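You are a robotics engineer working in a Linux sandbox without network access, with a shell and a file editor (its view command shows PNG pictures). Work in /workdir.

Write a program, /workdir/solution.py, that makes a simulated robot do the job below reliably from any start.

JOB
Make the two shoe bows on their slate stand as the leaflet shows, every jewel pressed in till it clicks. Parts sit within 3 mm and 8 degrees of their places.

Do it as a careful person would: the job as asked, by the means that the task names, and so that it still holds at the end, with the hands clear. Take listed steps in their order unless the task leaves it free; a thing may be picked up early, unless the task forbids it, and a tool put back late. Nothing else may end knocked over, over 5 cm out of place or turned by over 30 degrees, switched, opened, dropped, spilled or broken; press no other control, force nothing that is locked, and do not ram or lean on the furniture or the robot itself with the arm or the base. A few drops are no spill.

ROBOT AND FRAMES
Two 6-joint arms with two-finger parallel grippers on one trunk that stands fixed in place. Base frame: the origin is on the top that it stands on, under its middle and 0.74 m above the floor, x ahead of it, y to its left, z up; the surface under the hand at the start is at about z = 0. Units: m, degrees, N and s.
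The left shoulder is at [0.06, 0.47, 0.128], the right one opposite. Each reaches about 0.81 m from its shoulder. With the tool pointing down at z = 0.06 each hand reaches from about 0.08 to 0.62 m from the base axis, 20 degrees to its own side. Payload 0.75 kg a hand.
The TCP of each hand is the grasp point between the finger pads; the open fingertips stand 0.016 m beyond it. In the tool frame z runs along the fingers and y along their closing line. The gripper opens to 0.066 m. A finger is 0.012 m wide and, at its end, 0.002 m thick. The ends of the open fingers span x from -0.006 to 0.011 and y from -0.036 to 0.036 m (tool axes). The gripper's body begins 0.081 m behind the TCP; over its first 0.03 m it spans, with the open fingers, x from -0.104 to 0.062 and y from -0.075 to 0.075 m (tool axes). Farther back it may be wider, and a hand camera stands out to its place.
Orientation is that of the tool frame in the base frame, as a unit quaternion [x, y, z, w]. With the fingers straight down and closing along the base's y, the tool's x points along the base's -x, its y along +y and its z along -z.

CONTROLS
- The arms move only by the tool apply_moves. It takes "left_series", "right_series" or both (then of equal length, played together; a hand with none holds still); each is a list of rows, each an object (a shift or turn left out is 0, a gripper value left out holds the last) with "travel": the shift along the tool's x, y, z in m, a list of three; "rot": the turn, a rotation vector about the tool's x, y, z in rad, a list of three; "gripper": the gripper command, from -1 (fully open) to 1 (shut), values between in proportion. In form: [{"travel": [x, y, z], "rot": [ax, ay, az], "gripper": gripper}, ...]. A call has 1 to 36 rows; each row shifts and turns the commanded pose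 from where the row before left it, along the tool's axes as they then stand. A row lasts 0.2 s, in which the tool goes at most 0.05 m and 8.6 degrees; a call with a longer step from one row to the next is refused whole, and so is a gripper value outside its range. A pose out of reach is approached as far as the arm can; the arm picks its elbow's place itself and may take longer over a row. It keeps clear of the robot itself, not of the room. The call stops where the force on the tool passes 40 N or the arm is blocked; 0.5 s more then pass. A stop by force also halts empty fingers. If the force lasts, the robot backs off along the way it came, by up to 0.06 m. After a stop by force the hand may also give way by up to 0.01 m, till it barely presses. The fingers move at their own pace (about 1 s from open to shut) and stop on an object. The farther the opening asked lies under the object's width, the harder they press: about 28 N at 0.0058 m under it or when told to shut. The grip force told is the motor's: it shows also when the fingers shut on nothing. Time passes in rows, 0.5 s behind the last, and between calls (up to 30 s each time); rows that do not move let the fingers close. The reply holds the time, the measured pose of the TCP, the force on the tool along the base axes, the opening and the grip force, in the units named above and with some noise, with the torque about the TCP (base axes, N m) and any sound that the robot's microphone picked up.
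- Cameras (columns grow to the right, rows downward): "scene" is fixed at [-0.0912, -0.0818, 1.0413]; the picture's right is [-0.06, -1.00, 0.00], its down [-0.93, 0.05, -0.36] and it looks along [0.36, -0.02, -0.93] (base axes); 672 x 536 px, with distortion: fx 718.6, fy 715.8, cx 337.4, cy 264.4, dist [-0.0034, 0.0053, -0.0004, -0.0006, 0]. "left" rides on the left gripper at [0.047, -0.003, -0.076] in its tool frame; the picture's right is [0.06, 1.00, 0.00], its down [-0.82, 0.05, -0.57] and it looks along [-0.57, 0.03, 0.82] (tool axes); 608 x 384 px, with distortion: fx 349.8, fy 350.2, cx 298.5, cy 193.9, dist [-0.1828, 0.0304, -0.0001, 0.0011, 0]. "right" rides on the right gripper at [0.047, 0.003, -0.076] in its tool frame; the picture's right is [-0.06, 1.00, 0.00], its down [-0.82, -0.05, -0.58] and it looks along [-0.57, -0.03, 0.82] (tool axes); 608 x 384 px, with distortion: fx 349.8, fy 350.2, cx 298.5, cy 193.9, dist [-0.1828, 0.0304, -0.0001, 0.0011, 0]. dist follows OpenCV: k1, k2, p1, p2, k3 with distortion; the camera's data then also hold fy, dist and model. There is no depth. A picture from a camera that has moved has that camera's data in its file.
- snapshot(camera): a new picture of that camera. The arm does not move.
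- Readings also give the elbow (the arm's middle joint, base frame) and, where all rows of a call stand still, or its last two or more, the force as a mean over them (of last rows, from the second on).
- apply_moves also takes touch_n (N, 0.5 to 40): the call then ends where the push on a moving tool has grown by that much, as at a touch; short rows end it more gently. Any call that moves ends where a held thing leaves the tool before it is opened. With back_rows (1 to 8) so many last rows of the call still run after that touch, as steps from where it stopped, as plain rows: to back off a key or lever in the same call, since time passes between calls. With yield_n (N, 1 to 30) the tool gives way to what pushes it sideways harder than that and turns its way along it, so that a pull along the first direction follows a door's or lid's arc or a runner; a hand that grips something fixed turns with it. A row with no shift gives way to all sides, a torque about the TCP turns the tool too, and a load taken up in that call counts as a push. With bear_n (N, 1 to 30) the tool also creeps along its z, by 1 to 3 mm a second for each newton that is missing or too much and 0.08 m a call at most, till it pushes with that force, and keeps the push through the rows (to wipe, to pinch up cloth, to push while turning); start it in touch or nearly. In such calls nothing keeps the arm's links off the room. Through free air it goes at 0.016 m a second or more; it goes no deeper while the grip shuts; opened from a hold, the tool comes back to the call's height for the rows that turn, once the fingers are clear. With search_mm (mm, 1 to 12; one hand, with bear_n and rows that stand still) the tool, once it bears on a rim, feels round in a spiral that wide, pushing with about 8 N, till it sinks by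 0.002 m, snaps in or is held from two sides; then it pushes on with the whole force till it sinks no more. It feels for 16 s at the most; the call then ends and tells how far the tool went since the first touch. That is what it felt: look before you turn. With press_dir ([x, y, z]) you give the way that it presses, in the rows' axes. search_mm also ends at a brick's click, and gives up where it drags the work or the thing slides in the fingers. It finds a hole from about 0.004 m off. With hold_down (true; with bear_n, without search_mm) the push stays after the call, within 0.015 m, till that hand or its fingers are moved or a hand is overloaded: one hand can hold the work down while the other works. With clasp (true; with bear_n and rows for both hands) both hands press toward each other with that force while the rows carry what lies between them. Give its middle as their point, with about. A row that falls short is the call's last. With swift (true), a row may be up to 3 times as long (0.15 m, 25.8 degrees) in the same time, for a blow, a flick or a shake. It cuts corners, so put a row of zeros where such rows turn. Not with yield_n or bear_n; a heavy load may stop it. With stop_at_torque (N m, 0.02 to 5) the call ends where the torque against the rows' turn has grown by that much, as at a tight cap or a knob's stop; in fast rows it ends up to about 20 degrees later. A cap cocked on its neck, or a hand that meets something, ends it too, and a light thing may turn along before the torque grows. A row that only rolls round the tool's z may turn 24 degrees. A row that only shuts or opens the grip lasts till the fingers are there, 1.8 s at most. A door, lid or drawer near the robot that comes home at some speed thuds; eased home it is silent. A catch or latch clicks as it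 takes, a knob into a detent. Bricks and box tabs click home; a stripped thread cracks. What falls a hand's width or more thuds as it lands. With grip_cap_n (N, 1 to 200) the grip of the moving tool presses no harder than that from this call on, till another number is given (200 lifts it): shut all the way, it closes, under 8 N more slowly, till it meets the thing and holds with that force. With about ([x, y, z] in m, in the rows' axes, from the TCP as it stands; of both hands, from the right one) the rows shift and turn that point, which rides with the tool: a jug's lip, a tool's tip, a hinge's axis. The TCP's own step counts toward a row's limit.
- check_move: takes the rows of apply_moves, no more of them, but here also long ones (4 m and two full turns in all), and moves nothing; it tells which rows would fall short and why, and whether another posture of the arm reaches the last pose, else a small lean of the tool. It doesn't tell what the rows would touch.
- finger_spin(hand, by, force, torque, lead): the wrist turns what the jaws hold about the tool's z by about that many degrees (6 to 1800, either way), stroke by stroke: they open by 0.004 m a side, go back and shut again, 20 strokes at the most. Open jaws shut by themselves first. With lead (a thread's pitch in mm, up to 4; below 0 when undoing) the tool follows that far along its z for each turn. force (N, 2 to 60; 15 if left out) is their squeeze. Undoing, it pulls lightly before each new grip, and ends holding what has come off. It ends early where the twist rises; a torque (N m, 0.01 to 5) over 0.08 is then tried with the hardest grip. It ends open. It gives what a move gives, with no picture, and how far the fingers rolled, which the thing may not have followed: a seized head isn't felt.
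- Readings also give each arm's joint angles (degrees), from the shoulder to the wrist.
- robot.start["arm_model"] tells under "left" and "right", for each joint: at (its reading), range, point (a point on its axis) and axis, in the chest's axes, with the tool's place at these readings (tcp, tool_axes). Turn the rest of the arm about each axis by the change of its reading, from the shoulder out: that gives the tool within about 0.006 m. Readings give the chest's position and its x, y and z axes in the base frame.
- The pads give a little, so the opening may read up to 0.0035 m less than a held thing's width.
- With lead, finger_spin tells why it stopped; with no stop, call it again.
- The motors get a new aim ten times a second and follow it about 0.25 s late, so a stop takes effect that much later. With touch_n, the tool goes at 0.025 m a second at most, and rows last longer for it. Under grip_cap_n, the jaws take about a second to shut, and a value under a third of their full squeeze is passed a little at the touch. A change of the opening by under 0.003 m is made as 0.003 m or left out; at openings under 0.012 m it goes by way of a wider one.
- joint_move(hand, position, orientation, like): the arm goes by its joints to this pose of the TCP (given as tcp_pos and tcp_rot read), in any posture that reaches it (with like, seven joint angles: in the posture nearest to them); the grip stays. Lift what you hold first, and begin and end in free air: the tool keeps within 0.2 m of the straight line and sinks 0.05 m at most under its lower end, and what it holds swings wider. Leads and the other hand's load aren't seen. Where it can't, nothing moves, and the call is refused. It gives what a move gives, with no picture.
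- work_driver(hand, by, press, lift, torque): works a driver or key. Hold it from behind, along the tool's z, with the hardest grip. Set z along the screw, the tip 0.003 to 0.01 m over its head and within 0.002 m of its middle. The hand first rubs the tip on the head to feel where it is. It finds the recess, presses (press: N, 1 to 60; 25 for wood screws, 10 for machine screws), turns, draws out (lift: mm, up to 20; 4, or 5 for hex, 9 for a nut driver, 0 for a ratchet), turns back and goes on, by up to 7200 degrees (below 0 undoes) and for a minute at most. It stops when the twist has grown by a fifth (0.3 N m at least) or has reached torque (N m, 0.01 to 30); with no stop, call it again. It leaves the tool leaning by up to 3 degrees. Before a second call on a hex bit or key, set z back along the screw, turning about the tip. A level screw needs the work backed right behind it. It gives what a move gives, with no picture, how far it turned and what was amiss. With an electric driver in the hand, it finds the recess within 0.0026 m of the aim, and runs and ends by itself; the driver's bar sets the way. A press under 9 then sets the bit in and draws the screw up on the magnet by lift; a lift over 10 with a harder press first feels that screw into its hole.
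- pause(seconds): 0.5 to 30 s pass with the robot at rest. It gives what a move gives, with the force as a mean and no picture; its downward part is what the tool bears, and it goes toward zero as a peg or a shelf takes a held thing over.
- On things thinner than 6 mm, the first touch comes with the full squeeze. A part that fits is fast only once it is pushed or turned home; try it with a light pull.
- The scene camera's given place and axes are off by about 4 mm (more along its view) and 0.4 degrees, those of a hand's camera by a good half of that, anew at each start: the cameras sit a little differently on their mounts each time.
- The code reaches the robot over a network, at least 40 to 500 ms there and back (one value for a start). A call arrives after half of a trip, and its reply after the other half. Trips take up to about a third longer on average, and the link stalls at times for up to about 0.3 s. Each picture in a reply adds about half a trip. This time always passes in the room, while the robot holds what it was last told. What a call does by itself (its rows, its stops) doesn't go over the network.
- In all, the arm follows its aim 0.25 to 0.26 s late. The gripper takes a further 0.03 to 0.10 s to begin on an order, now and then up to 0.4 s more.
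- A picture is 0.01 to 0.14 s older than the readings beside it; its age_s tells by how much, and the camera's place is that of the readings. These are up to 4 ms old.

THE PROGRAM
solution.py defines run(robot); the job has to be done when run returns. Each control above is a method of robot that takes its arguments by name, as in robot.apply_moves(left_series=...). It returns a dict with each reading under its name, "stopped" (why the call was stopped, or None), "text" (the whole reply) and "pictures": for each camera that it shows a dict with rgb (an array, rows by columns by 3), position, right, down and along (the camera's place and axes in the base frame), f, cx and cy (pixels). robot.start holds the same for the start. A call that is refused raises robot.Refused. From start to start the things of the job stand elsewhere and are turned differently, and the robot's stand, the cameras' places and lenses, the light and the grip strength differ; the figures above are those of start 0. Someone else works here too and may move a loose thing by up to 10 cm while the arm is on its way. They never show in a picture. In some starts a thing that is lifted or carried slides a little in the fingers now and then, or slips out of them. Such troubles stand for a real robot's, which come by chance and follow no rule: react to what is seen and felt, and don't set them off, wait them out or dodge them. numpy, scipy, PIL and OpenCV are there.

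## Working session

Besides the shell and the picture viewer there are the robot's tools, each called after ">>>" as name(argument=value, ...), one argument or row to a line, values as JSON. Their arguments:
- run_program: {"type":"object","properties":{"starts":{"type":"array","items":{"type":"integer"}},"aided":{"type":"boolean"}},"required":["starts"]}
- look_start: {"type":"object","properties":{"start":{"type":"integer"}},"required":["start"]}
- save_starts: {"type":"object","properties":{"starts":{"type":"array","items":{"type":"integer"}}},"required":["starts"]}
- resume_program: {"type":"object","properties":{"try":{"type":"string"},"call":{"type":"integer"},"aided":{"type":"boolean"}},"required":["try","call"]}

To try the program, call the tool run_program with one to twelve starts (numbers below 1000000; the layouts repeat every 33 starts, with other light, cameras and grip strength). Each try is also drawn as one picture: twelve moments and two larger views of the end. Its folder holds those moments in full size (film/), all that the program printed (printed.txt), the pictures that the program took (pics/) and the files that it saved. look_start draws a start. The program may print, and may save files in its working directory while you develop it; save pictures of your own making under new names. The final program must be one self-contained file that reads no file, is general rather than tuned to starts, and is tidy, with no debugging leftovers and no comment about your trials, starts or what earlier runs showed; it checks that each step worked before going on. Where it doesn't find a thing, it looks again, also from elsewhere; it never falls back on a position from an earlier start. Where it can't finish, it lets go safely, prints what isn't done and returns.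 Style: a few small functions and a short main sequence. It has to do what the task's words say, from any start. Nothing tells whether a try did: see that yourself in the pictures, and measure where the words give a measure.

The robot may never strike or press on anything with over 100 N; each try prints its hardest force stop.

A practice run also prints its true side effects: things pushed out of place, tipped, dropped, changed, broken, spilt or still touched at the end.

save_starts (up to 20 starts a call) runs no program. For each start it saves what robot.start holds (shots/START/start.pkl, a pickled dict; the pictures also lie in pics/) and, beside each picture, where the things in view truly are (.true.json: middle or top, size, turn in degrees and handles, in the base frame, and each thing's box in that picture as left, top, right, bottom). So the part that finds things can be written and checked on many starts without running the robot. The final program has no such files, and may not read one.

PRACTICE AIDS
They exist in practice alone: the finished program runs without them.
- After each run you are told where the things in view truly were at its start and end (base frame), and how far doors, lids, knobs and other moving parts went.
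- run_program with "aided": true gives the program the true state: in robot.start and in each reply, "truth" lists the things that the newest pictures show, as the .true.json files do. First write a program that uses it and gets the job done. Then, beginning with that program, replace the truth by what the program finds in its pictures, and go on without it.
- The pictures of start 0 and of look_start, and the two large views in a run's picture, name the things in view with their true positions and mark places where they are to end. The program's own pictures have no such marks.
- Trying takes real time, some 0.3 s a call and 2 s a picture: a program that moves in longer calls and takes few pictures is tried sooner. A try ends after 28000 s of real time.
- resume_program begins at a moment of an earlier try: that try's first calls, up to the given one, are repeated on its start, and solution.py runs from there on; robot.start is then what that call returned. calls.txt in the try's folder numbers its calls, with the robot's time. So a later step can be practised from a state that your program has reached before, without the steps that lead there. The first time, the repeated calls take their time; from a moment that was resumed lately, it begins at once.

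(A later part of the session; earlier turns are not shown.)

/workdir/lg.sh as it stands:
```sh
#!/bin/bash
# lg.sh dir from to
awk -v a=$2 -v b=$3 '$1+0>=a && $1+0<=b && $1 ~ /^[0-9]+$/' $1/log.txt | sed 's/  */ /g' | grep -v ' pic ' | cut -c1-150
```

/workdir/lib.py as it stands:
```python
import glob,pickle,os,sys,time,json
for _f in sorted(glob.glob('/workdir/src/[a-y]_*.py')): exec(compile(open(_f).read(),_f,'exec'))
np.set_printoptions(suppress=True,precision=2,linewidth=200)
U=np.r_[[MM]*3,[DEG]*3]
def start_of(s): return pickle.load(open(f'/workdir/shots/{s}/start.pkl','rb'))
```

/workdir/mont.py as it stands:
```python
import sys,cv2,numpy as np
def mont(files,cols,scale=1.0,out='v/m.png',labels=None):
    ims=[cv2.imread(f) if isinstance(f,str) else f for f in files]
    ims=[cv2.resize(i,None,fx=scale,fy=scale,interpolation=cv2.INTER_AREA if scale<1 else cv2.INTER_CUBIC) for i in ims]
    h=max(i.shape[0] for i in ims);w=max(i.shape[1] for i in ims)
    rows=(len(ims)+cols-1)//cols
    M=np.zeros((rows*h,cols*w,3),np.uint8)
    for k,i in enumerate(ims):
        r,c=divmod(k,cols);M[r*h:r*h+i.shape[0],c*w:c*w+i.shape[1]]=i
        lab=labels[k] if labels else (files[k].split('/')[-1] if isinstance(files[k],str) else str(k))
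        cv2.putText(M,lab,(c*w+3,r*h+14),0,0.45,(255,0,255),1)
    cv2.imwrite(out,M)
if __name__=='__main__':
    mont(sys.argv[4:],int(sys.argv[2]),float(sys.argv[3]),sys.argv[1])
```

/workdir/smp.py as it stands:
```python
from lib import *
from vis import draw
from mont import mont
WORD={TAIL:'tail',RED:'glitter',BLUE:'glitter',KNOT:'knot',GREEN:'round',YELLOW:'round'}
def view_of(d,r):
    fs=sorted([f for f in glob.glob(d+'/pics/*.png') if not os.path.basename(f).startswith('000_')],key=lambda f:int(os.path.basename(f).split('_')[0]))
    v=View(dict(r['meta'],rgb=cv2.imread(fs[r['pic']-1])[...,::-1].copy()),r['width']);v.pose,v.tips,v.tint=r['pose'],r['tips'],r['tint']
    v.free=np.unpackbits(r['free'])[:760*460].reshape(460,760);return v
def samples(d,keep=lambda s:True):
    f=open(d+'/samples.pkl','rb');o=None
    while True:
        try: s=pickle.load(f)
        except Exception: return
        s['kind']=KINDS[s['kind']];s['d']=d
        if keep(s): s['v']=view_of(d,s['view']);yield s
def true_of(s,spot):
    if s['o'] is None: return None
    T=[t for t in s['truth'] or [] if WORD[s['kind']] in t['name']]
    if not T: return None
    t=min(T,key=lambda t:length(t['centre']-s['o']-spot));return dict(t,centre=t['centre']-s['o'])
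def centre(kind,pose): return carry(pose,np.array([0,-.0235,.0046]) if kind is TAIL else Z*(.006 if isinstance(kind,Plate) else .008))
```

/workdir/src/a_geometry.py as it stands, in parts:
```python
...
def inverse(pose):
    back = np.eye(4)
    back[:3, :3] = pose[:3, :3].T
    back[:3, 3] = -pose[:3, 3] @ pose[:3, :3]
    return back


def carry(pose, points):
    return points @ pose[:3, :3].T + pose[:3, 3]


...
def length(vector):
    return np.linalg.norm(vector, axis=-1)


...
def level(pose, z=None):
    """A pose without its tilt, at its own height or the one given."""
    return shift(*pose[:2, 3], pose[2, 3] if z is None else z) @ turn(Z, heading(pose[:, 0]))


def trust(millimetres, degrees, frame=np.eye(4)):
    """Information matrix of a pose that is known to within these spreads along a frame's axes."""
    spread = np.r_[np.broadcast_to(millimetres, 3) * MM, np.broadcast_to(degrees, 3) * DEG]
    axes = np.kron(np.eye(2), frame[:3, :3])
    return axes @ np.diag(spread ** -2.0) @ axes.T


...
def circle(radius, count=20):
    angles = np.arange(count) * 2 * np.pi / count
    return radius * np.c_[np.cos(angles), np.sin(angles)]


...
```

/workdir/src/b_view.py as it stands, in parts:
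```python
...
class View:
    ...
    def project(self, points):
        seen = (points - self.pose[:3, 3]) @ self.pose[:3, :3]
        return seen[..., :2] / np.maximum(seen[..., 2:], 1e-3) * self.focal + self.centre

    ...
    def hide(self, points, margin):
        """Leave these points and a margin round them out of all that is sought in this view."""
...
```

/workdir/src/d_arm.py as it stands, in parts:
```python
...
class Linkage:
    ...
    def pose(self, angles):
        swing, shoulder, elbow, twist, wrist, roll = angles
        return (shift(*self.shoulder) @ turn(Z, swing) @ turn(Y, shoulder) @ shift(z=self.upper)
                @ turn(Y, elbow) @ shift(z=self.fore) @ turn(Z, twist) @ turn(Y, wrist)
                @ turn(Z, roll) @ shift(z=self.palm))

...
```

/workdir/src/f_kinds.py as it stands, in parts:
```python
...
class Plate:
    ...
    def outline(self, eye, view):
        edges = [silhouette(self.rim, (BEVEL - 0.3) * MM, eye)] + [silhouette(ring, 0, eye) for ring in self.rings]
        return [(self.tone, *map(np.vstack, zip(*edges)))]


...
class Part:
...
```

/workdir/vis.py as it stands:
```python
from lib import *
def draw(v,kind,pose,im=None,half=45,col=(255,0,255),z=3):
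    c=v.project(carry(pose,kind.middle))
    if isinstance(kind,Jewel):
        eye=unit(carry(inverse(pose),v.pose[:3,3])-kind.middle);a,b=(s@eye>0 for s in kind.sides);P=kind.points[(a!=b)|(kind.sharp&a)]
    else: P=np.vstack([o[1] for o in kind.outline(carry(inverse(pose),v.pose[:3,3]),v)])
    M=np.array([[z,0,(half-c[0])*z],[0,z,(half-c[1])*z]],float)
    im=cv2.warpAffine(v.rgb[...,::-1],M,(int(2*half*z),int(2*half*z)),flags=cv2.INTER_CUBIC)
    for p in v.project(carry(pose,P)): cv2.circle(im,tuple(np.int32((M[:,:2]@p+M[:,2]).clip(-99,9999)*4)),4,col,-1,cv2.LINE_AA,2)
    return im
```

```bash
cd /workdir; for s in 0 1 5 9; do grep -E -A9 "MOVE (red|blue)" runs/017_start$s/log.txt | grep -E "MOVE|grip 0|picked" | sed 's/  */ /g' | cut -c1-140; grep -E -B1 "picked" runs/017_start$s/log.txt | grep -E "> 2[5-9]" | head -0; done; ./lg.sh runs/017_start0 100 104; cat > /tmp/x.py <<'E'
import sys;sys.path.insert(0,'/workdir')
from smp import *
import copy
for d in('runs/017_start0','runs/017_start5','runs/017_start9'):
  last=-99
  for s in samples(d,lambda s:s['tag']=='place' and s['carrier']):
    if s['n']<last+12: continue
    last=s['n'];v=s['v'];parts=[Part(KINDS[k],p) for k,p in s['parts']]
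    bow=min([p for p in parts if p.kind in(RED,BLUE)],key=lambda p:length(p.pose[:3,3]-s['spot']))
    for p in parts:
        if isinstance(p.kind,Jewel): p.hide(v,2*MM)
    f=Fit(bow.kind.outline,[v],level(bow.pose,.031),trust((2,2,3),(.3,.3,4)),(10,5,3))
    for p in parts: p.hide(v,2*MM)
    g=Fit(slate_outline,[v],np.eye(4),trust((2,2,3),(.2,.2,.7)),(8,5,3),s['spot'])
    sd=lambda f,p:np.sqrt(np.diag(np.linalg.inv(f.information+p)))[:3]/MM
    print(d[-2:],s['n'],s['kind'].name[:5],'h%.0f'%(s['load'][2,3]/MM),'bow',f.pose[:3,3]/MM,sd(f,trust((2,2,3),(.3,.3,4))),'%.2f/%d'%(f.share,f.matched),'slate',(carry(g.pose,s['spot'])-s['spot'])/MM,sd(g,trust((2,2,3),(.2,.2,.7))),g.matched)
E
python3 /tmp/x.py
```

```text
 96 MOVE red bow [117.0 -373.3 10.0 y77.6 t0.5] right final [17.5 83.0 31.0 y90.0 t0.0] lean 1 -> 0 grip [0. 0. 4.] 0.1s
102 grip 0.0 -> 25.9 [ 117.29 -374.18 16.38] F [-0.6 1.3 4.6]
102 picked; tips in part [-0.99 0. 5.14]
142 MOVE blue bow [146.9 279.3 10.1 y38.2 t0.3] left stage [-160.0 69.0 0.0 y0.0 t0.0] lean 0 -> 0 grip [0. 0. 2.5] 0.9s
148 grip 0.0 -> 26.2 [146.32 276.95 13.25] F [ 0.5 -0.6 7.2]
148 picked; tips in part [-2.02 0. 2.4 ]
154 MOVE blue bow [-160.0 69.0 0.0 y0.0 t0.0] right final [17.5 -83.0 31.0 y90.0 t0.0] lean 0 -> 0 grip [0. 0. 4.] 0.1s
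161 grip 0.0 -> 25.9 [-159.92 69.93 3.8 ] F [0.3 2.1 5.1]
161 picked; tips in part [1.42 0. 4.24]
179 MOVE red bow [70.8 -118.8 19.0 y82.3 t13.7] right stage [-160.0 -31.0 0.0 y60.0 t0.0] lean 30 -> 25 grip [0.85 0. 6.31] 1.8s
185 grip 0.0 -> 25.3 [ 72.95 -119.24 25.5 ] F [2.6 2.6 5.6]
185 picked; tips in part [-0.21 0. 6.24]
191 MOVE red bow [-160.0 -31.0 0.0 y60.0 t0.0] right final [17.5 83.0 31.0 y90.0 t0.0] lean 0 -> 0 grip [0. 0. 4.] 0.1s
197 grip 0.0 -> 25.9 [-157.39 -27.54 5.67] F [-0.4 1. 7.3]
197 picked; tips in part [0.95 0. 5.14]
124 MOVE red bow [110.0 -307.9 10.2 y75.1 t0.2] right final [17.5 83.0 31.0 y90.0 t0.0] lean 5 -> 5 grip [0.04 0. 4. ] 0.1s
130 grip 0.0 -> 25.9 [ 110.22 -308.36 15.76] F [1. 0.9 3.9]
130 picked; tips in part [0.17 0. 4.3 ]
177 MOVE blue bow [154.7 320.0 10.5 y79.6 t0.7] left final [17.5 -83.0 31.0 y-90.0 t0.0] lean 25 -> 25 grip [-0.42 0. 5.41] 0.1s
184 grip 0.0 -> 29.4 [154.33 321.6 15.73] F [-1.7 0.3 1.5]
225 MOVE blue bow [153.8 320.3 10.4 y80.5 t0.7] left final [17.5 -83.0 31.0 y-90.0 t0.0] lean 25 -> 25 grip [-0.42 0. 5.41] 0.1s
232 grip 0.0 -> 29.0 [156.14 320.91 16.78] F [ 1.1 -0.1 0.7]
273 MOVE blue bow [155.1 319.6 10.5 y79.7 t0.9] left final [17.5 -83.0 31.0 y-90.0 t0.0] lean 25 -> 25 grip [-0.42 0. 5.41] 0.1s
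280 grip 0.0 -> 28.3 [156.25 319.92 16.51] F [-1.7 1.3 4.7]
321 MOVE blue bow [156.0 319.7 10.3 y79.6 t0.6] left final [17.5 -83.0 31.0 y-90.0 t0.0] lean 25 -> 25 grip [-0.42 0. 5.41] 0.1s
329 grip 0.0 -> 28.3 [157.99 319.83 17.09] F [-0.5 0.9 2.6]
117 MOVE red bow [151.1 -283.0 10.2 y56.8 t0.9] right final [17.5 83.0 31.0 y90.0 t0.0] lean 1 -> 0 grip [0. 0. 4.] 0.1s
123 grip 0.0 -> 26.0 [ 150.81 -283.33 14.92] F [-0.4 0.1 4.4]
123 picked; tips in part [-0.24 0. 4.46]
143 MOVE blue bow [174.2 326.1 9.9 y52.4 t0.1] left stage [-160.0 108.0 0.0 y-120.0 t0.0] lean 0 -> 0 grip [0. 0. 2.5] 0.9s
150 grip 0.0 -> 26.0 [172.99 326. 13.08] F [-1.6 0.4 1.8]
150 picked; tips in part [-0.66 0. 2.6 ]
156 MOVE blue bow [-160.0 108.0 0.0 y-120.0 t0.0] right final [17.5 -83.0 31.0 y90.0 t0.0] lean 0 -> 0 grip [0. 0. 4.] 0.1s
164 grip 0.0 -> 26.0 [-157.02 107.25 4.08] F [-0.2 1. 9. ]
164 picked; tips in part [1.08 0. 2.91]
133 MOVE red bow [127.9 -303.0 10.4 y125.8 t0.3] right stage [-160.0 57.8 0.0 y120.0 t0.0] lean 0 -> 0 grip [0. 0. 2.5] 0.9s
174 MOVE blue bow [178.9 357.1 10.2 y48.7 t0.2] left final [17.5 -83.0 31.0 y-90.0 t0.0] lean 10 -> 10 grip [-0.17 0. 5.48] 0.1s
180 grip 0.0 -> 26.4 [178.2 355.84 15.86] F [ 0.7 -0.4 6.3]
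180 picked; tips in part [-1.34 0. 5.32]
195 MOVE red bow [97.0 -260.5 10.1 y125.4 t0.1] right stage [-160.0 57.8 0.0 y120.0 t0.0] lean 0 -> 0 grip [0. 0. 2.5] 0.9s
204 grip 0.0 -> 27.6 [ 98.63 -262.36 13.37] F [-0.4 0. 4.9]
245 MOVE red bow [97.1 -260.2 10.2 y125.5 t0.1] right stage [-160.0 57.8 0.0 y120.0 t0.0] lean 0 -> 0 grip [0. 0. 2.5] 0.9s
253 grip 0.0 -> 27.4 [ 98.12 -261.38 13.03] F [0.5 1. 6.5]
253 picked; tips in part [0.91 0. 2.41]
260 MOVE red bow [-160.0 57.8 0.0 y120.0 t0.0] left final [17.5 83.0 31.0 y-90.0 t0.0] lean 0 -> 0 grip [-0. 0. 6.5] 0.1s
268 grip 0.0 -> 26.2 [-161.43 57.56 7.19] F [ 0.1 -1.4 5.4]
268 picked; tips in part [-0.57 0. 6.36]
100 swoop [-0.33 -1.18 -1.06 0.29 0.4 -0.41] el105
101 sink 12.9 [ 116.85 -374.26 16.86] F [ 0.6 -0.1 2. ] snaps 0
102 grip 0.0 -> 25.9 [ 117.29 -374.18 16.38] F [-0.6 1.3 4.6]
102 picked; tips in part [-0.99 0. 5.14]
103 TROUBLE the right arm stopped in row 10 (right hand): the held thing left the tool; the commanded pose is now the measured one
104 grip 30.0 -> 30.1 [ 45.65 -50.99 82.82] F [0.3 0.6 0.3]
t0 359 green h60 bow [ 19.09 -82.03  32.62] [0.06 0.08 0.15] 0.72/128 slate [ 0.38 -0.    0.01] [0.15 2.   0.2 ] 38
t0 387 green h59 bow [ 18.56 -83.43  32.98] [0.28 0.18 0.47] 0.82/45 slate [0.6  0.86 0.  ] [0.15 1.38 0.19] 35
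t0 409 green h49 bow [ 20.13 -82.26  32.52] [0.24 0.17 0.39] 0.73/32 slate [0.69 0.   0.01] [0.16 2.   0.18] 27
t0 467 green h61 bow [ 19.84 -82.49  33.  ] [0.29 0.18 0.49] 0.76/44 slate [ 0.94  0.82 -0.08] [0.15 1.35 0.19] 35
t0 480 green h50 bow [ 20.62 -82.46  32.94] [0.3  0.18 0.45] 0.67/34 slate [0.69 0.87 0.  ] [0.15 1.36 0.2 ] 35
t0 493 green h50 bow [ 20.39 -81.89  32.57] [0.27 0.17 0.41] 0.79/34 slate [0.73 0.   0.14] [0.16 2.   0.18] 31
t5 255 green h61 bow [ 18.1  -83.83  32.34] [0.07 0.08 0.15] 0.78/122 slate [-0.66  0.   -0.08] [0.15 2.   0.19] 44
t5 274 green h49 bow [ 17.11 -84.2   32.34] [0.06 0.06 0.11] 0.67/112 slate [-0.33  0.   -0.17] [0.17 2.   0.16] 28
t5 333 green h58 bow [ 17.21 -84.03  32.55] [0.06 0.07 0.13] 0.78/139 slate [-0.29  0.   -0.15] [0.16 2.   0.17] 36
t5 345 green h48 bow [ 17.35 -84.23  32.21] [0.06 0.08 0.13] 0.73/115 slate [-0.24  0.   -0.24] [0.16 2.   0.17] 33
t5 363 green h59 bow [ 17.62 -84.48  33.11] [0.24 0.23 0.44] 0.80/41 slate [-0.24  0.55 -0.23] [0.16 1.47 0.17] 33
t5 428 green h59 bow [19.3  81.83 33.47] [0.35 0.14 0.45] 0.70/32 slate [-0.04 -0.04 -0.29] [0.16 0.31 0.2 ] 27
t5 440 green h48 bow [19.05 81.95 32.72] [0.31 0.2  0.45] 0.67/26 slate [ 0.   -0.   -0.18] [0.17 2.   0.18] 22
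t5 464 green h58 bow [ 17.9  -84.79  34.2 ] [0.29 0.19 0.47] 0.75/40 slate [-0.14  0.    0.07] [0.16 2.   0.18] 39
t5 486 green h48 bow [ 19.14 -83.74  32.71] [0.17 0.27 0.45] 0.65/20 slate [-0.05  0.    0.07] [0.17 2.   0.17] 28
t5 546 green h59 bow [ 19.08 -83.77  33.16] [0.26 0.22 0.46] 0.76/41 slate [-0.    0.54 -0.4 ] [0.16 1.43 0.17] 43
t5 558 green h47 bow [ 19.97 -83.16  31.85] [0.41 0.26 0.45] 0.61/23 slate [-0.17  0.35  0.01] [0.16 1.47 0.16] 40
t9 357 green h59 bow [ 18.08 -84.17  32.34] [0.06 0.08 0.15] 0.75/128 slate [-0.08 -0.   -0.24] [0.16 2.   0.18] 38
t9 382 green h61 bow [ 17.17 -84.73  33.23] [0.33 0.21 0.49] 0.67/34 slate [-0.9   0.   -0.02] [0.16 2.   0.18] 35
t9 409 green h59 bow [17.67 80.79 32.8 ] [0.07 0.13 0.18] 0.69/112 slate [-0.32  0.   -0.17] [0.16 2.   0.17] 25
t9 422 green h50 bow [17.53 80.45 33.03] [0.06 0.11 0.13] 0.72/113 slate [-0.21  0.   -0.16] [0.17 2.   0.16] 24
t9 449 green h60 bow [17.47 82.07 32.13] [0.08 0.1  0.21] 0.80/101 slate [-0.16  0.   -0.07] [0.16 2.   0.19] 33
t9 461 green h49 bow [17.51 81.97 32.31] [0.07 0.1  0.18] 0.82/97 slate [-0.11  0.    0.09] [0.16 2.   0.18] 25
t9 478 yello h61 bow [16.78 82.5  31.91] [0.1  0.12 0.42] 0.93/66 slate [ 0.03 -0.92 -0.36] [0.17 0.14 0.18] 41
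t9 491 yello h47 bow [19.69 82.52 28.42] [0.19 0.26 0.67] 0.33/22 slate [ 0.13 -0.99 -0.07] [0.18 0.12 0.14] 37
t9 548 yello h59 bow [ 16.61 -85.54  33.3 ] [0.25 0.16 0.51] 0.78/49 slate [-1.13 -1.27  0.07] [0.17 0.3  0.17] 34
t9 561 yello h48 bow [ 16.91 -84.99  31.6 ] [0.33 0.49 1.33] 0.89/39 slate [-1.09 -0.88 -0.03] [0.17 0.16 0.15] 38
t9 586 yello h59 bow [ 17.14 -85.31  36.4 ] [0.24 0.12 0.55] 0.87/39 slate [-0.79  0.   -0.19] [0.15 2.   0.18] 32
t9 602 yello h49 bow [ 17.3  -84.74  34.99] [0.19 0.09 0.44] 0.96/43 slate [-0.86  0.   -0.14] [0.16 2.   0.18] 29
t9 624 yello h61 bow [17.4  82.95 33.92] [0.39 0.11 0.41] 0.85/47 slate [ 0.11 -0.   -0.23] [0.17 2.   0.21] 31
t9 637 yello h47 bow [17.09 82.74 33.16] [0.4  0.13 0.81] 0.85/28 slate [-0.32  0.    0.05] [0.18 2.   0.17] 32
t9 656 yello h62 bow [18.12 82.42 31.94] [0.25 0.17 0.56] 0.92/56 slate [ 0.26 -1.08  0.13] [0.17 0.13 0.18] 40
t9 670 yello h47 bow [17.55 82.72 32.35] [0.1  0.14 0.44] 0.83/48 slate [ 0.18 -0.81 -0.04] [0.18 0.1  0.16] 39
```

```bash
cd /workdir; cat > /tmp/x.py <<'E'
import sys;sys.path.insert(0,'/workdir')
from smp import *
ims=[]
for d,n in(('runs/017_start9',409),('runs/017_start9',586),('runs/017_start0',359),('runs/017_start9',624)):
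  for s in samples(d,lambda s:s['tag']=='place' and s['n']==n):
    v=s['v'];parts=[Part(KINDS[k],p) for k,p in s['parts']]
    bow=min([p for p in parts if p.kind in(RED,BLUE)],key=lambda p:length(p.pose[:3,3]-s['spot']))
    for p in parts:
        if isinstance(p.kind,Jewel): p.hide(v,2*MM)
    f=Fit(bow.kind.outline,[v],level(bow.pose,.031),trust((2,2,.01),(.01,.01,4)),(10,5,3))
    z=2.2;x0,y0=230,20
    im=cv2.resize(np.uint8(255*(v.rgb[y0:y0+260,x0:x0+330,::-1]/255.)**.7),None,fx=z,fy=z,interpolation=cv2.INTER_CUBIC)
    P=np.vstack([o[1] for o in bow.kind.outline(carry(inverse(f.pose),v.pose[:3,3]),v)])
    for p in v.project(carry(f.pose,P)): cv2.circle(im,tuple(np.int32((((p-(x0,y0))+.5)*z-.5).clip(-99,9999)*4)),4,(0,255,0),-1,cv2.LINE_AA,2)
    ims.append(im)
mont(ims,2,1.0,'v/m.png')
E
python3 /tmp/x.py
```

```text
(no output)
```

View /workdir/v/m.png

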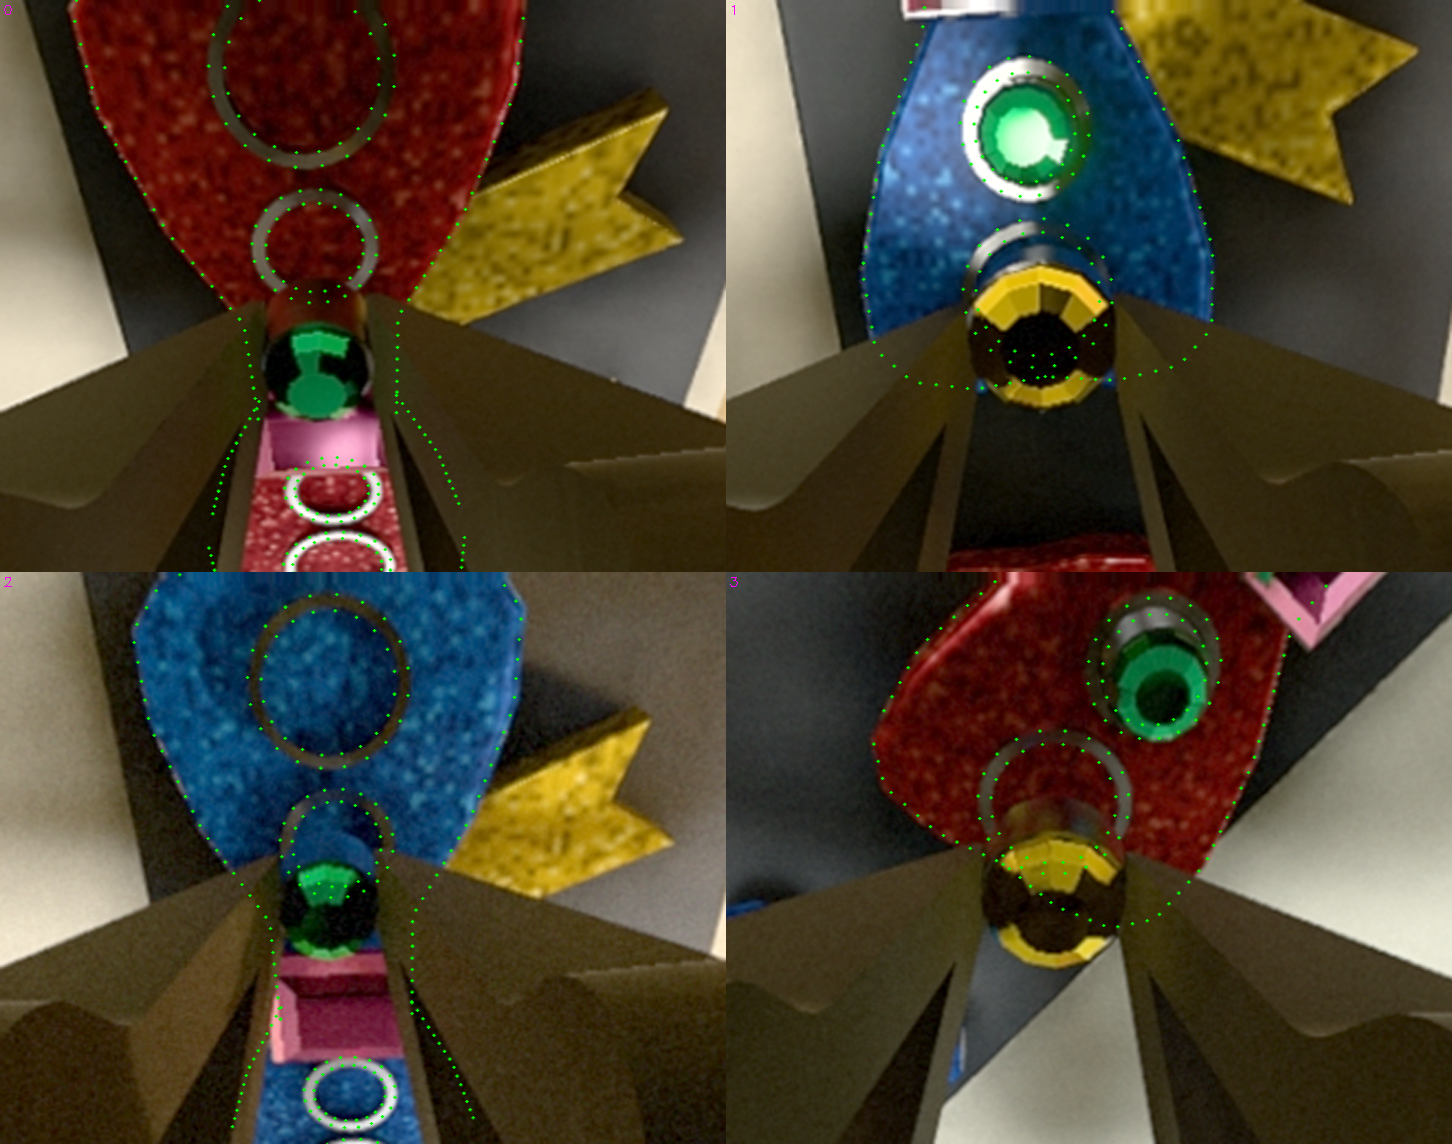

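```bash
cd /workdir; ls; wc -l src/*.py; cat src/a_geometry.py src/b_view.py src/c_stage.py
```

```text
__pycache__
cal0.pkl
cal0.py
cal1.pkl
cal2.pkl
dev.py
ds
ds.py
exp.py
fit0.py
fit1.py
fit2.py
geo.py
lg.sh
lib.py
main_dev.py
mont.py
pics
plot.py
rp.py
runs
shots
smp.py
solution.py
src
start0
sv.py
t1.py
t2.py
t_bias.py
t_cal.py
t_cal2.py
t_cal3.py
t_cal4.py
t_edge.py
t_f.py
t_finger.py
t_h.py
t_j.py
t_k.py
t_k2.py
t_leaf.py
t_m.py
t_mos.py
t_o.py
t_odd.py
t_p.py
t_r.py
t_s.py
t_x.py
tap.py
v
vis.py
  122 src/a_geometry.py
  147 src/b_view.py
   51 src/c_stage.py
  167 src/d_arm.py
  133 src/e_motion.py
  130 src/f_kinds.py
   94 src/g_jewels.py
   58 src/h_ground.py
   89 src/i_find.py
  152 src/j_cell.py
  102 src/k_plan.py
  219 src/l_work.py
   48 src/m_job.py
 1512 total
import math
from collections import namedtuple
from itertools import chain, product
from operator import itemgetter

import cv2
import numpy as np
from scipy.ndimage import gaussian_filter1d, maximum_filter, median_filter
from scipy.spatial.transform import Rotation

cv2.setNumThreads(1)
MM, DEG = 0.001, np.pi / 180
X, Y, Z = np.eye(3)
first = itemgetter(0)


class Trouble(Exception):
    """A step did not work out as planned."""


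# ---------------------------------------------------------------- rigid poses

def shift(x=0.0, y=0.0, z=0.0):
    pose = np.eye(4)
    pose[:3, 3] = x, y, z
    return pose


def turn(axis, degrees):
    pose = np.eye(4)
    pose[:3, :3] = cv2.Rodrigues(np.asarray(axis, float) * degrees * DEG)[0]
    return pose


def inverse(pose):
    back = np.eye(4)
    back[:3, :3] = pose[:3, :3].T
    back[:3, 3] = -pose[:3, 3] @ pose[:3, :3]
    return back


def carry(pose, points):
    return points @ pose[:3, :3].T + pose[:3, 3]


def nudge(pose, step):
    """Shift a pose by step[:3] and turn it about its own origin by step[3:]."""
    moved = pose.copy()
    moved[:3, :3] = cv2.Rodrigues(np.array(step[3:], float))[0] @ pose[:3, :3]
    moved[:3, 3] += step[:3]
    return moved


def difference(pose, base):
    """The step that nudges base onto pose."""
    spin = Rotation.from_matrix(pose[:3, :3] @ base[:3, :3].T).as_rotvec()
    return np.r_[pose[:3, 3] - base[:3, 3], spin]


def raised(pose, height):
    return shift(z=height) @ pose


def length(vector):
    return np.linalg.norm(vector, axis=-1)


def unit(vector):
    return vector / (length(vector)[..., None] + 1e-12)


def heading(vector):
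    return math.degrees(math.atan2(vector[1], vector[0]))


def tilt(pose):
    """Degrees between a pose's z axis and straight up."""
    return math.degrees(math.acos(np.clip(pose[2, 2], -1, 1)))


def level(pose, z=None):
    """A pose without its tilt, at its own height or the one given."""
    return shift(*pose[:2, 3], pose[2, 3] if z is None else z) @ turn(Z, heading(pose[:, 0]))


def trust(millimetres, degrees, frame=np.eye(4)):
    """Information matrix of a pose that is known to within these spreads along a frame's axes."""
    spread = np.r_[np.broadcast_to(millimetres, 3) * MM, np.broadcast_to(degrees, 3) * DEG]
    axes = np.kron(np.eye(2), frame[:3, :3])
    return axes @ np.diag(spread ** -2.0) @ axes.T


def along(corners, spacing):
    """Points spread round a polygon, and the side's direction at each."""
    points, directions = [], []
    for a, b in zip(corners, np.roll(corners, -1, axis=0)):
        count = max(1, round(length(b - a) / spacing))
        points += [a + (b - a) * (k + 0.5) / count for k in range(count)]
        directions += [unit(b - a)] * count
    return np.array(points), np.array(directions)


def flat(points, z=0.0, x=0.0, y=0.0):
    """Points of a plan drawn in millimetres, as points in space."""
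    points = np.asarray(points, float)
    return (np.c_[points, np.zeros(len(points))] + (x, y, z)) * MM


def oblong(half_x, half_y):
    return np.array([(-1, -1), (1, -1), (1, 1), (-1, 1)]) * (half_x, half_y)


def circle(radius, count=20):
    angles = np.arange(count) * 2 * np.pi / count
    return radius * np.c_[np.cos(angles), np.sin(angles)]


def hand(x, y, z, yaw=0.0, pitch=0.0):
    """A pose of the fingertips: pointing down, swung forward by pitch, turned by yaw."""
    return shift(x, y, z) @ turn(Z, yaw) @ turn(Y, 180 - pitch)


# ------------------------------------------------------- pictures and fitting

class View:
    """A hand camera's picture without its lens distortion, and where it was taken."""

    SIZE = (760, 460)

    def __init__(self, picture, width):
        self.focal, self.centre = picture["f"], np.array(self.SIZE) / 2
        lens = np.array([[picture["f"], 0, picture["cx"]],
                         [0, picture["fy"], picture["cy"]], [0, 0, 1]])
        pinhole = np.array([[self.focal, 0, self.centre[0]],
                            [0, self.focal, self.centre[1]], [0, 0, 1]])
        maps = cv2.initUndistortRectifyMap(lens, np.array(picture["dist"], float), None,
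                                           pinhole, self.SIZE, cv2.CV_32FC1)
        rgb = np.ascontiguousarray(picture["rgb"][..., :3], np.uint8)
        self.rgb = cv2.remap(rgb, *maps, cv2.INTER_CUBIC, borderMode=cv2.BORDER_REPLICATE)
        inside = cv2.remap(np.ones(rgb.shape[:2], np.uint8), *maps, cv2.INTER_NEAREST)
        self.inside = self.free = cv2.erode(inside, np.ones((3, 3)))
        self.grey, self.tint = np.percentile(rgb[::4, ::4].mean(2), 92), np.ones(3)
        self.width = width
        self.read = shift(*picture["position"])
        axes = np.stack([picture[name] for name in ("right", "down", "along")], 1)
        self.read[:3, :3] = Rotation.from_matrix(axes).as_matrix()
        self.pose = self.read

    def project(self, points):
        seen = (points - self.pose[:3, 3]) @ self.pose[:3, :3]
        return seen[..., :2] / np.maximum(seen[..., 2:], 1e-3) * self.focal + self.centre

    def cast(self, pixel, z):
        """The point at height z that a pixel shows."""
        ray = self.pose[:3, :3] @ np.r_[(pixel - self.centre) / self.focal, 1]
        return self.pose[:3, 3] + ray * (z - self.pose[2, 3]) / min(ray[2], -1e-3)

    def sample(self, pixels):
        """Colours, with the paper as white, and whether the fingers leave them in view."""
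        grid = np.clip(pixels, -9, 9999).astype(np.float32).reshape(len(pixels), -1, 2)
        rgb = cv2.remap(self.rgb, grid, None, cv2.INTER_LINEAR) / np.float32(self.grey * self.tint)
        free = cv2.remap(self.free, grid, None, cv2.INTER_NEAREST) > 0
        return rgb.reshape(*pixels.shape[:-1], 3), free.reshape(pixels.shape[:-1])

    def hide(self, points, margin):
        """Leave these points and a margin round them out of all that is sought in this view."""
        pixels = np.int32(self.project(points))
        pixels = pixels[((pixels >= 0) & (pixels < self.SIZE)).all(1)]
        if len(pixels):
            gap = np.ones_like(self.free)
            gap[pixels[:, 1], pixels[:, 0]] = 0
            radius = margin * self.focal / length(points.mean(0) - self.pose[:3, 3])
            self.free = self.free & (cv2.distanceTransform(gap, cv2.DIST_L2, 3) > radius)

    def edges(self, tone, points, tangents, outward, reach):
        """Seek the steepest fall of tone across each point of an outline."""
        pixels = self.project(points)
        ahead = unit(self.project(points + tangents * 1e-4) - pixels)
        across = ahead[:, ::-1] * (-1, 1)
        across *= np.sign(((self.project(points + outward * 1e-4) - pixels) * across).sum(1))[:, None]
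        offsets = np.arange(-reach - 3, reach + 3.1, 0.5)
        lines = pixels[:, None] + offsets[:, None] * across[:, None]
        rgb, free = self.sample(lines[:, None] + np.arange(-2, 3)[:, None, None] * ahead[:, None, None])
        fall = -2 * gaussian_filter1d(tone(rgb.mean(1)), 2, axis=1, order=1)
        free = cv2.erode(free.all(1).astype(np.uint8), np.ones((1, 7))) > 0
        fall[~free] = 0
        fall[:, :5] = fall[:, -5:] = 0
        best = (fall * (1 - 0.4 * (offsets / (reach + 1)) ** 2)).argmax(1).clip(1, len(offsets) - 2)
        before, peak, after = (fall[np.arange(len(best)), best + k] for k in (-1, 0, 1))
        found = (peak > 0.02) & (before > 0) & (after > 0)
        fine = np.clip(0.25 * (before - after) / np.minimum(before - 2 * peak + after, -1e-9), -0.5, 0.5)
        offset = offsets[best] + fine
        return free[:, len(offsets) // 2], found, pixels + offset[:, None] * across, across

    def slopes(self, points, across, pivot):
        """How far the points move across their edges for a step about the pivot."""
        seen = (points - self.pose[:3, 3]) @ self.pose[:3, :3]
        slope = np.c_[across, -(across * seen[:, :2]).sum(1) / seen[:, 2]]
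        slope = slope * (self.focal / seen[:, 2:]) @ self.pose[:3, :3].T
        return np.c_[slope, np.cross(points - pivot, slope)]


class Fit:
    """Lay a thing's outline on the edges in the views, starting from a guessed pose.

    outline(eye, view) lists (tone, points, tangents, outward) in the thing's frame.
    """

    def __init__(self, outline, views, guess, prior, reaches, pivot=None):
        hinge = shift(*(guess[:3, 3] if pivot is None else pivot))
        step, self.pose = np.zeros(6), guess
        for reach in reaches:
            hits = [hit for view in views for hit in self.gather(outline, view, reach)]
            spread = max(reach / 4, 0.7)
            for _ in range(4):
                self.information, pull, self.matched = np.zeros((6, 6)), prior @ step, 0
                for view, _, points, pixels, across, bleeds in hits:
                    points = carry(self.pose, points)
                    miss = ((view.project(points) - pixels) * across).sum(1)
                    slopes = view.slopes(points, across, hinge[:3, 3] + step[:3])
                    if bleeds and len(miss):
                        miss -= np.clip(np.median(miss), -1.5, 1.5)
                    weights = (spread * (1 + (miss / spread) ** 2 / 2)) ** -2
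                    if bleeds:
                        slopes -= weights @ slopes / (weights.sum() + 2)
                    self.information += slopes.T @ (slopes * weights[:, None])
                    pull += slopes.T @ (weights * miss)
                    self.matched += (abs(miss) < 1.3).sum()
                step -= np.linalg.solve(self.information + prior, pull)
                self.pose = nudge(hinge, step) @ inverse(hinge) @ guess
        self.sought = sum(hit[1] for hit in hits)
        self.share = self.matched / max(1, self.sought)

    def gather(self, outline, view, reach):
        eye = carry(inverse(self.pose), view.pose[:3, 3])
        axes = self.pose[:3, :3].T
        for tone, points, tangents, outward in outline(eye, view):
            if len(points):
                shown, found, pixels, across = view.edges(
                    tone, carry(self.pose, points), tangents @ axes, outward @ axes, reach)
                yield view, shown.sum(), points[found], pixels[found], across[found], hasattr(tone, "bleeds")


def silhouette(rim, depth, eye):
    """The outline of a plate: its top rim, or its foot where a side faces the eye."""
    points, tangents = rim
    outward = np.cross(tangents, Z)
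    facing = ((eye - points) * outward).sum(1) > 0
    return points - np.outer(facing, Z) * depth, tangents, outward


def darkness(rgb):
    return -rgb.mean(-1) ** 2.2


def blackness(rgb):
    """Darkness against the light close by, so that an edge in shadow outweighs the shadow's own."""
    dark = darkness(rgb)
    return 0.35 * np.cumsum(np.gradient(dark, axis=1) / (maximum_filter(-dark, (1, 13)) + 0.01), axis=1)


def lightness(rgb):
    return 2 * rgb.mean(-1)


def paleness(rgb):
    return 3 * (rgb[..., 2] - rgb[..., 0]) / (rgb.sum(-1) + 0.1)


# ------------------------------------------------------------------ the stage
# All places are in the slate's frame: the origin lies on the table under the
# slate's middle, x points away from the robot and y to its left.

BOARD_TOP, SLATE_EDGE, SLATE_TOP, PEG_TOP, POST_TOP = 10.0, 21.1, 22.0, 31.0, 46.0
SLATE = flat(oblong(57.5, 165), SLATE_TOP)
BOARD = flat(oblong(140, 380), BOARD_TOP, x=62)
PAPER = flat(oblong(134.2, 374.2), BOARD_TOP, x=62)
POST_X, POST_Y = 17.5, 83.0
POSTS = [flat(oblong(6.5, 4.5), POST_TOP, POST_X, y) for y in (POST_Y, -POST_Y)]
LEAFLET_FOOT, LEAFLET_HALF, LEAFLET_SLOPE = 230.5 * MM, 235 * MM, 1.38
PEGS = [flat(circle(9, 14), PEG_TOP, 20, y) for y in (-133, -33, 33, 133)]
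BARE_PAPER = flat([(x, y) for x, y in product(range(-60, 190, 12), range(-360, 361, 12))
                   if x > 75 or abs(y) > 185], BOARD_TOP)
SLATE_RIM, PAPER_RIM = along(flat(SLATE[:, :2] / MM, SLATE_EDGE), 5 * MM), along(PAPER, 12 * MM)


def slate_outline(eye, view):
    return [(blackness, *silhouette(SLATE_RIM, (SLATE_EDGE - BOARD_TOP) * MM, eye))]


def stage_outline(eye, view):
    return slate_outline(eye, view) + [(paleness, *silhouette(PAPER_RIM, 0, eye))]


def best_stamp(image, plan, cell, margins, yaws):
    """Score, row, column and yaw at which an outline best covers what is bright in an image."""
    half = int(length(plan).max() * MM / cell) + margins[-1] + 1
    best = (-1, 0, 0, 0)
    for yaw in yaws:
        stamp = np.zeros((2 * half + 1,) * 2, np.uint8)
        corners = carry(turn(Z, yaw), flat(plan))[:, 1::-1] / cell + half
        cv2.fillPoly(stamp, [np.int32(corners * 16)], 1, shift=4)
        near, far = (cv2.dilate(stamp, np.ones((2 * margin + 1,) * 2)) for margin in margins)
        kernel = np.float32(stamp / stamp.sum() - (far - near) / (far - near).sum())
        score = cv2.filter2D(np.float32(image), -1, kernel, borderType=cv2.BORDER_CONSTANT)
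        best = max(best, (score.max(), *np.unravel_index(score.argmax(), score.shape), yaw))
    return best


def seek_slate(view):
    """Find the dark oblong in a picture whose camera is only roughly known."""
    steps = np.arange(-150, 151) * 4 * MM
    x, y = np.meshgrid(steps + view.pose[0, 3], steps + view.pose[1, 3], indexing="ij")
    rgb, free = view.sample(view.project(np.dstack([x, y, np.full_like(x, SLATE_TOP * MM)])))
    dark = np.clip((0.62 - rgb.mean(-1)) / 0.12, -1, 1) - 2 * (np.ptp(rgb, axis=-1) > 0.22)
    score, row, column, yaw = best_stamp(np.maximum(dark, -1) * free, SLATE[:, :2] / MM, 4 * MM, (0, 4),
                                         range(-40, 41, 2))
    return score / 2, shift(x[row, column], y[row, column]) @ turn(Z, yaw)
```

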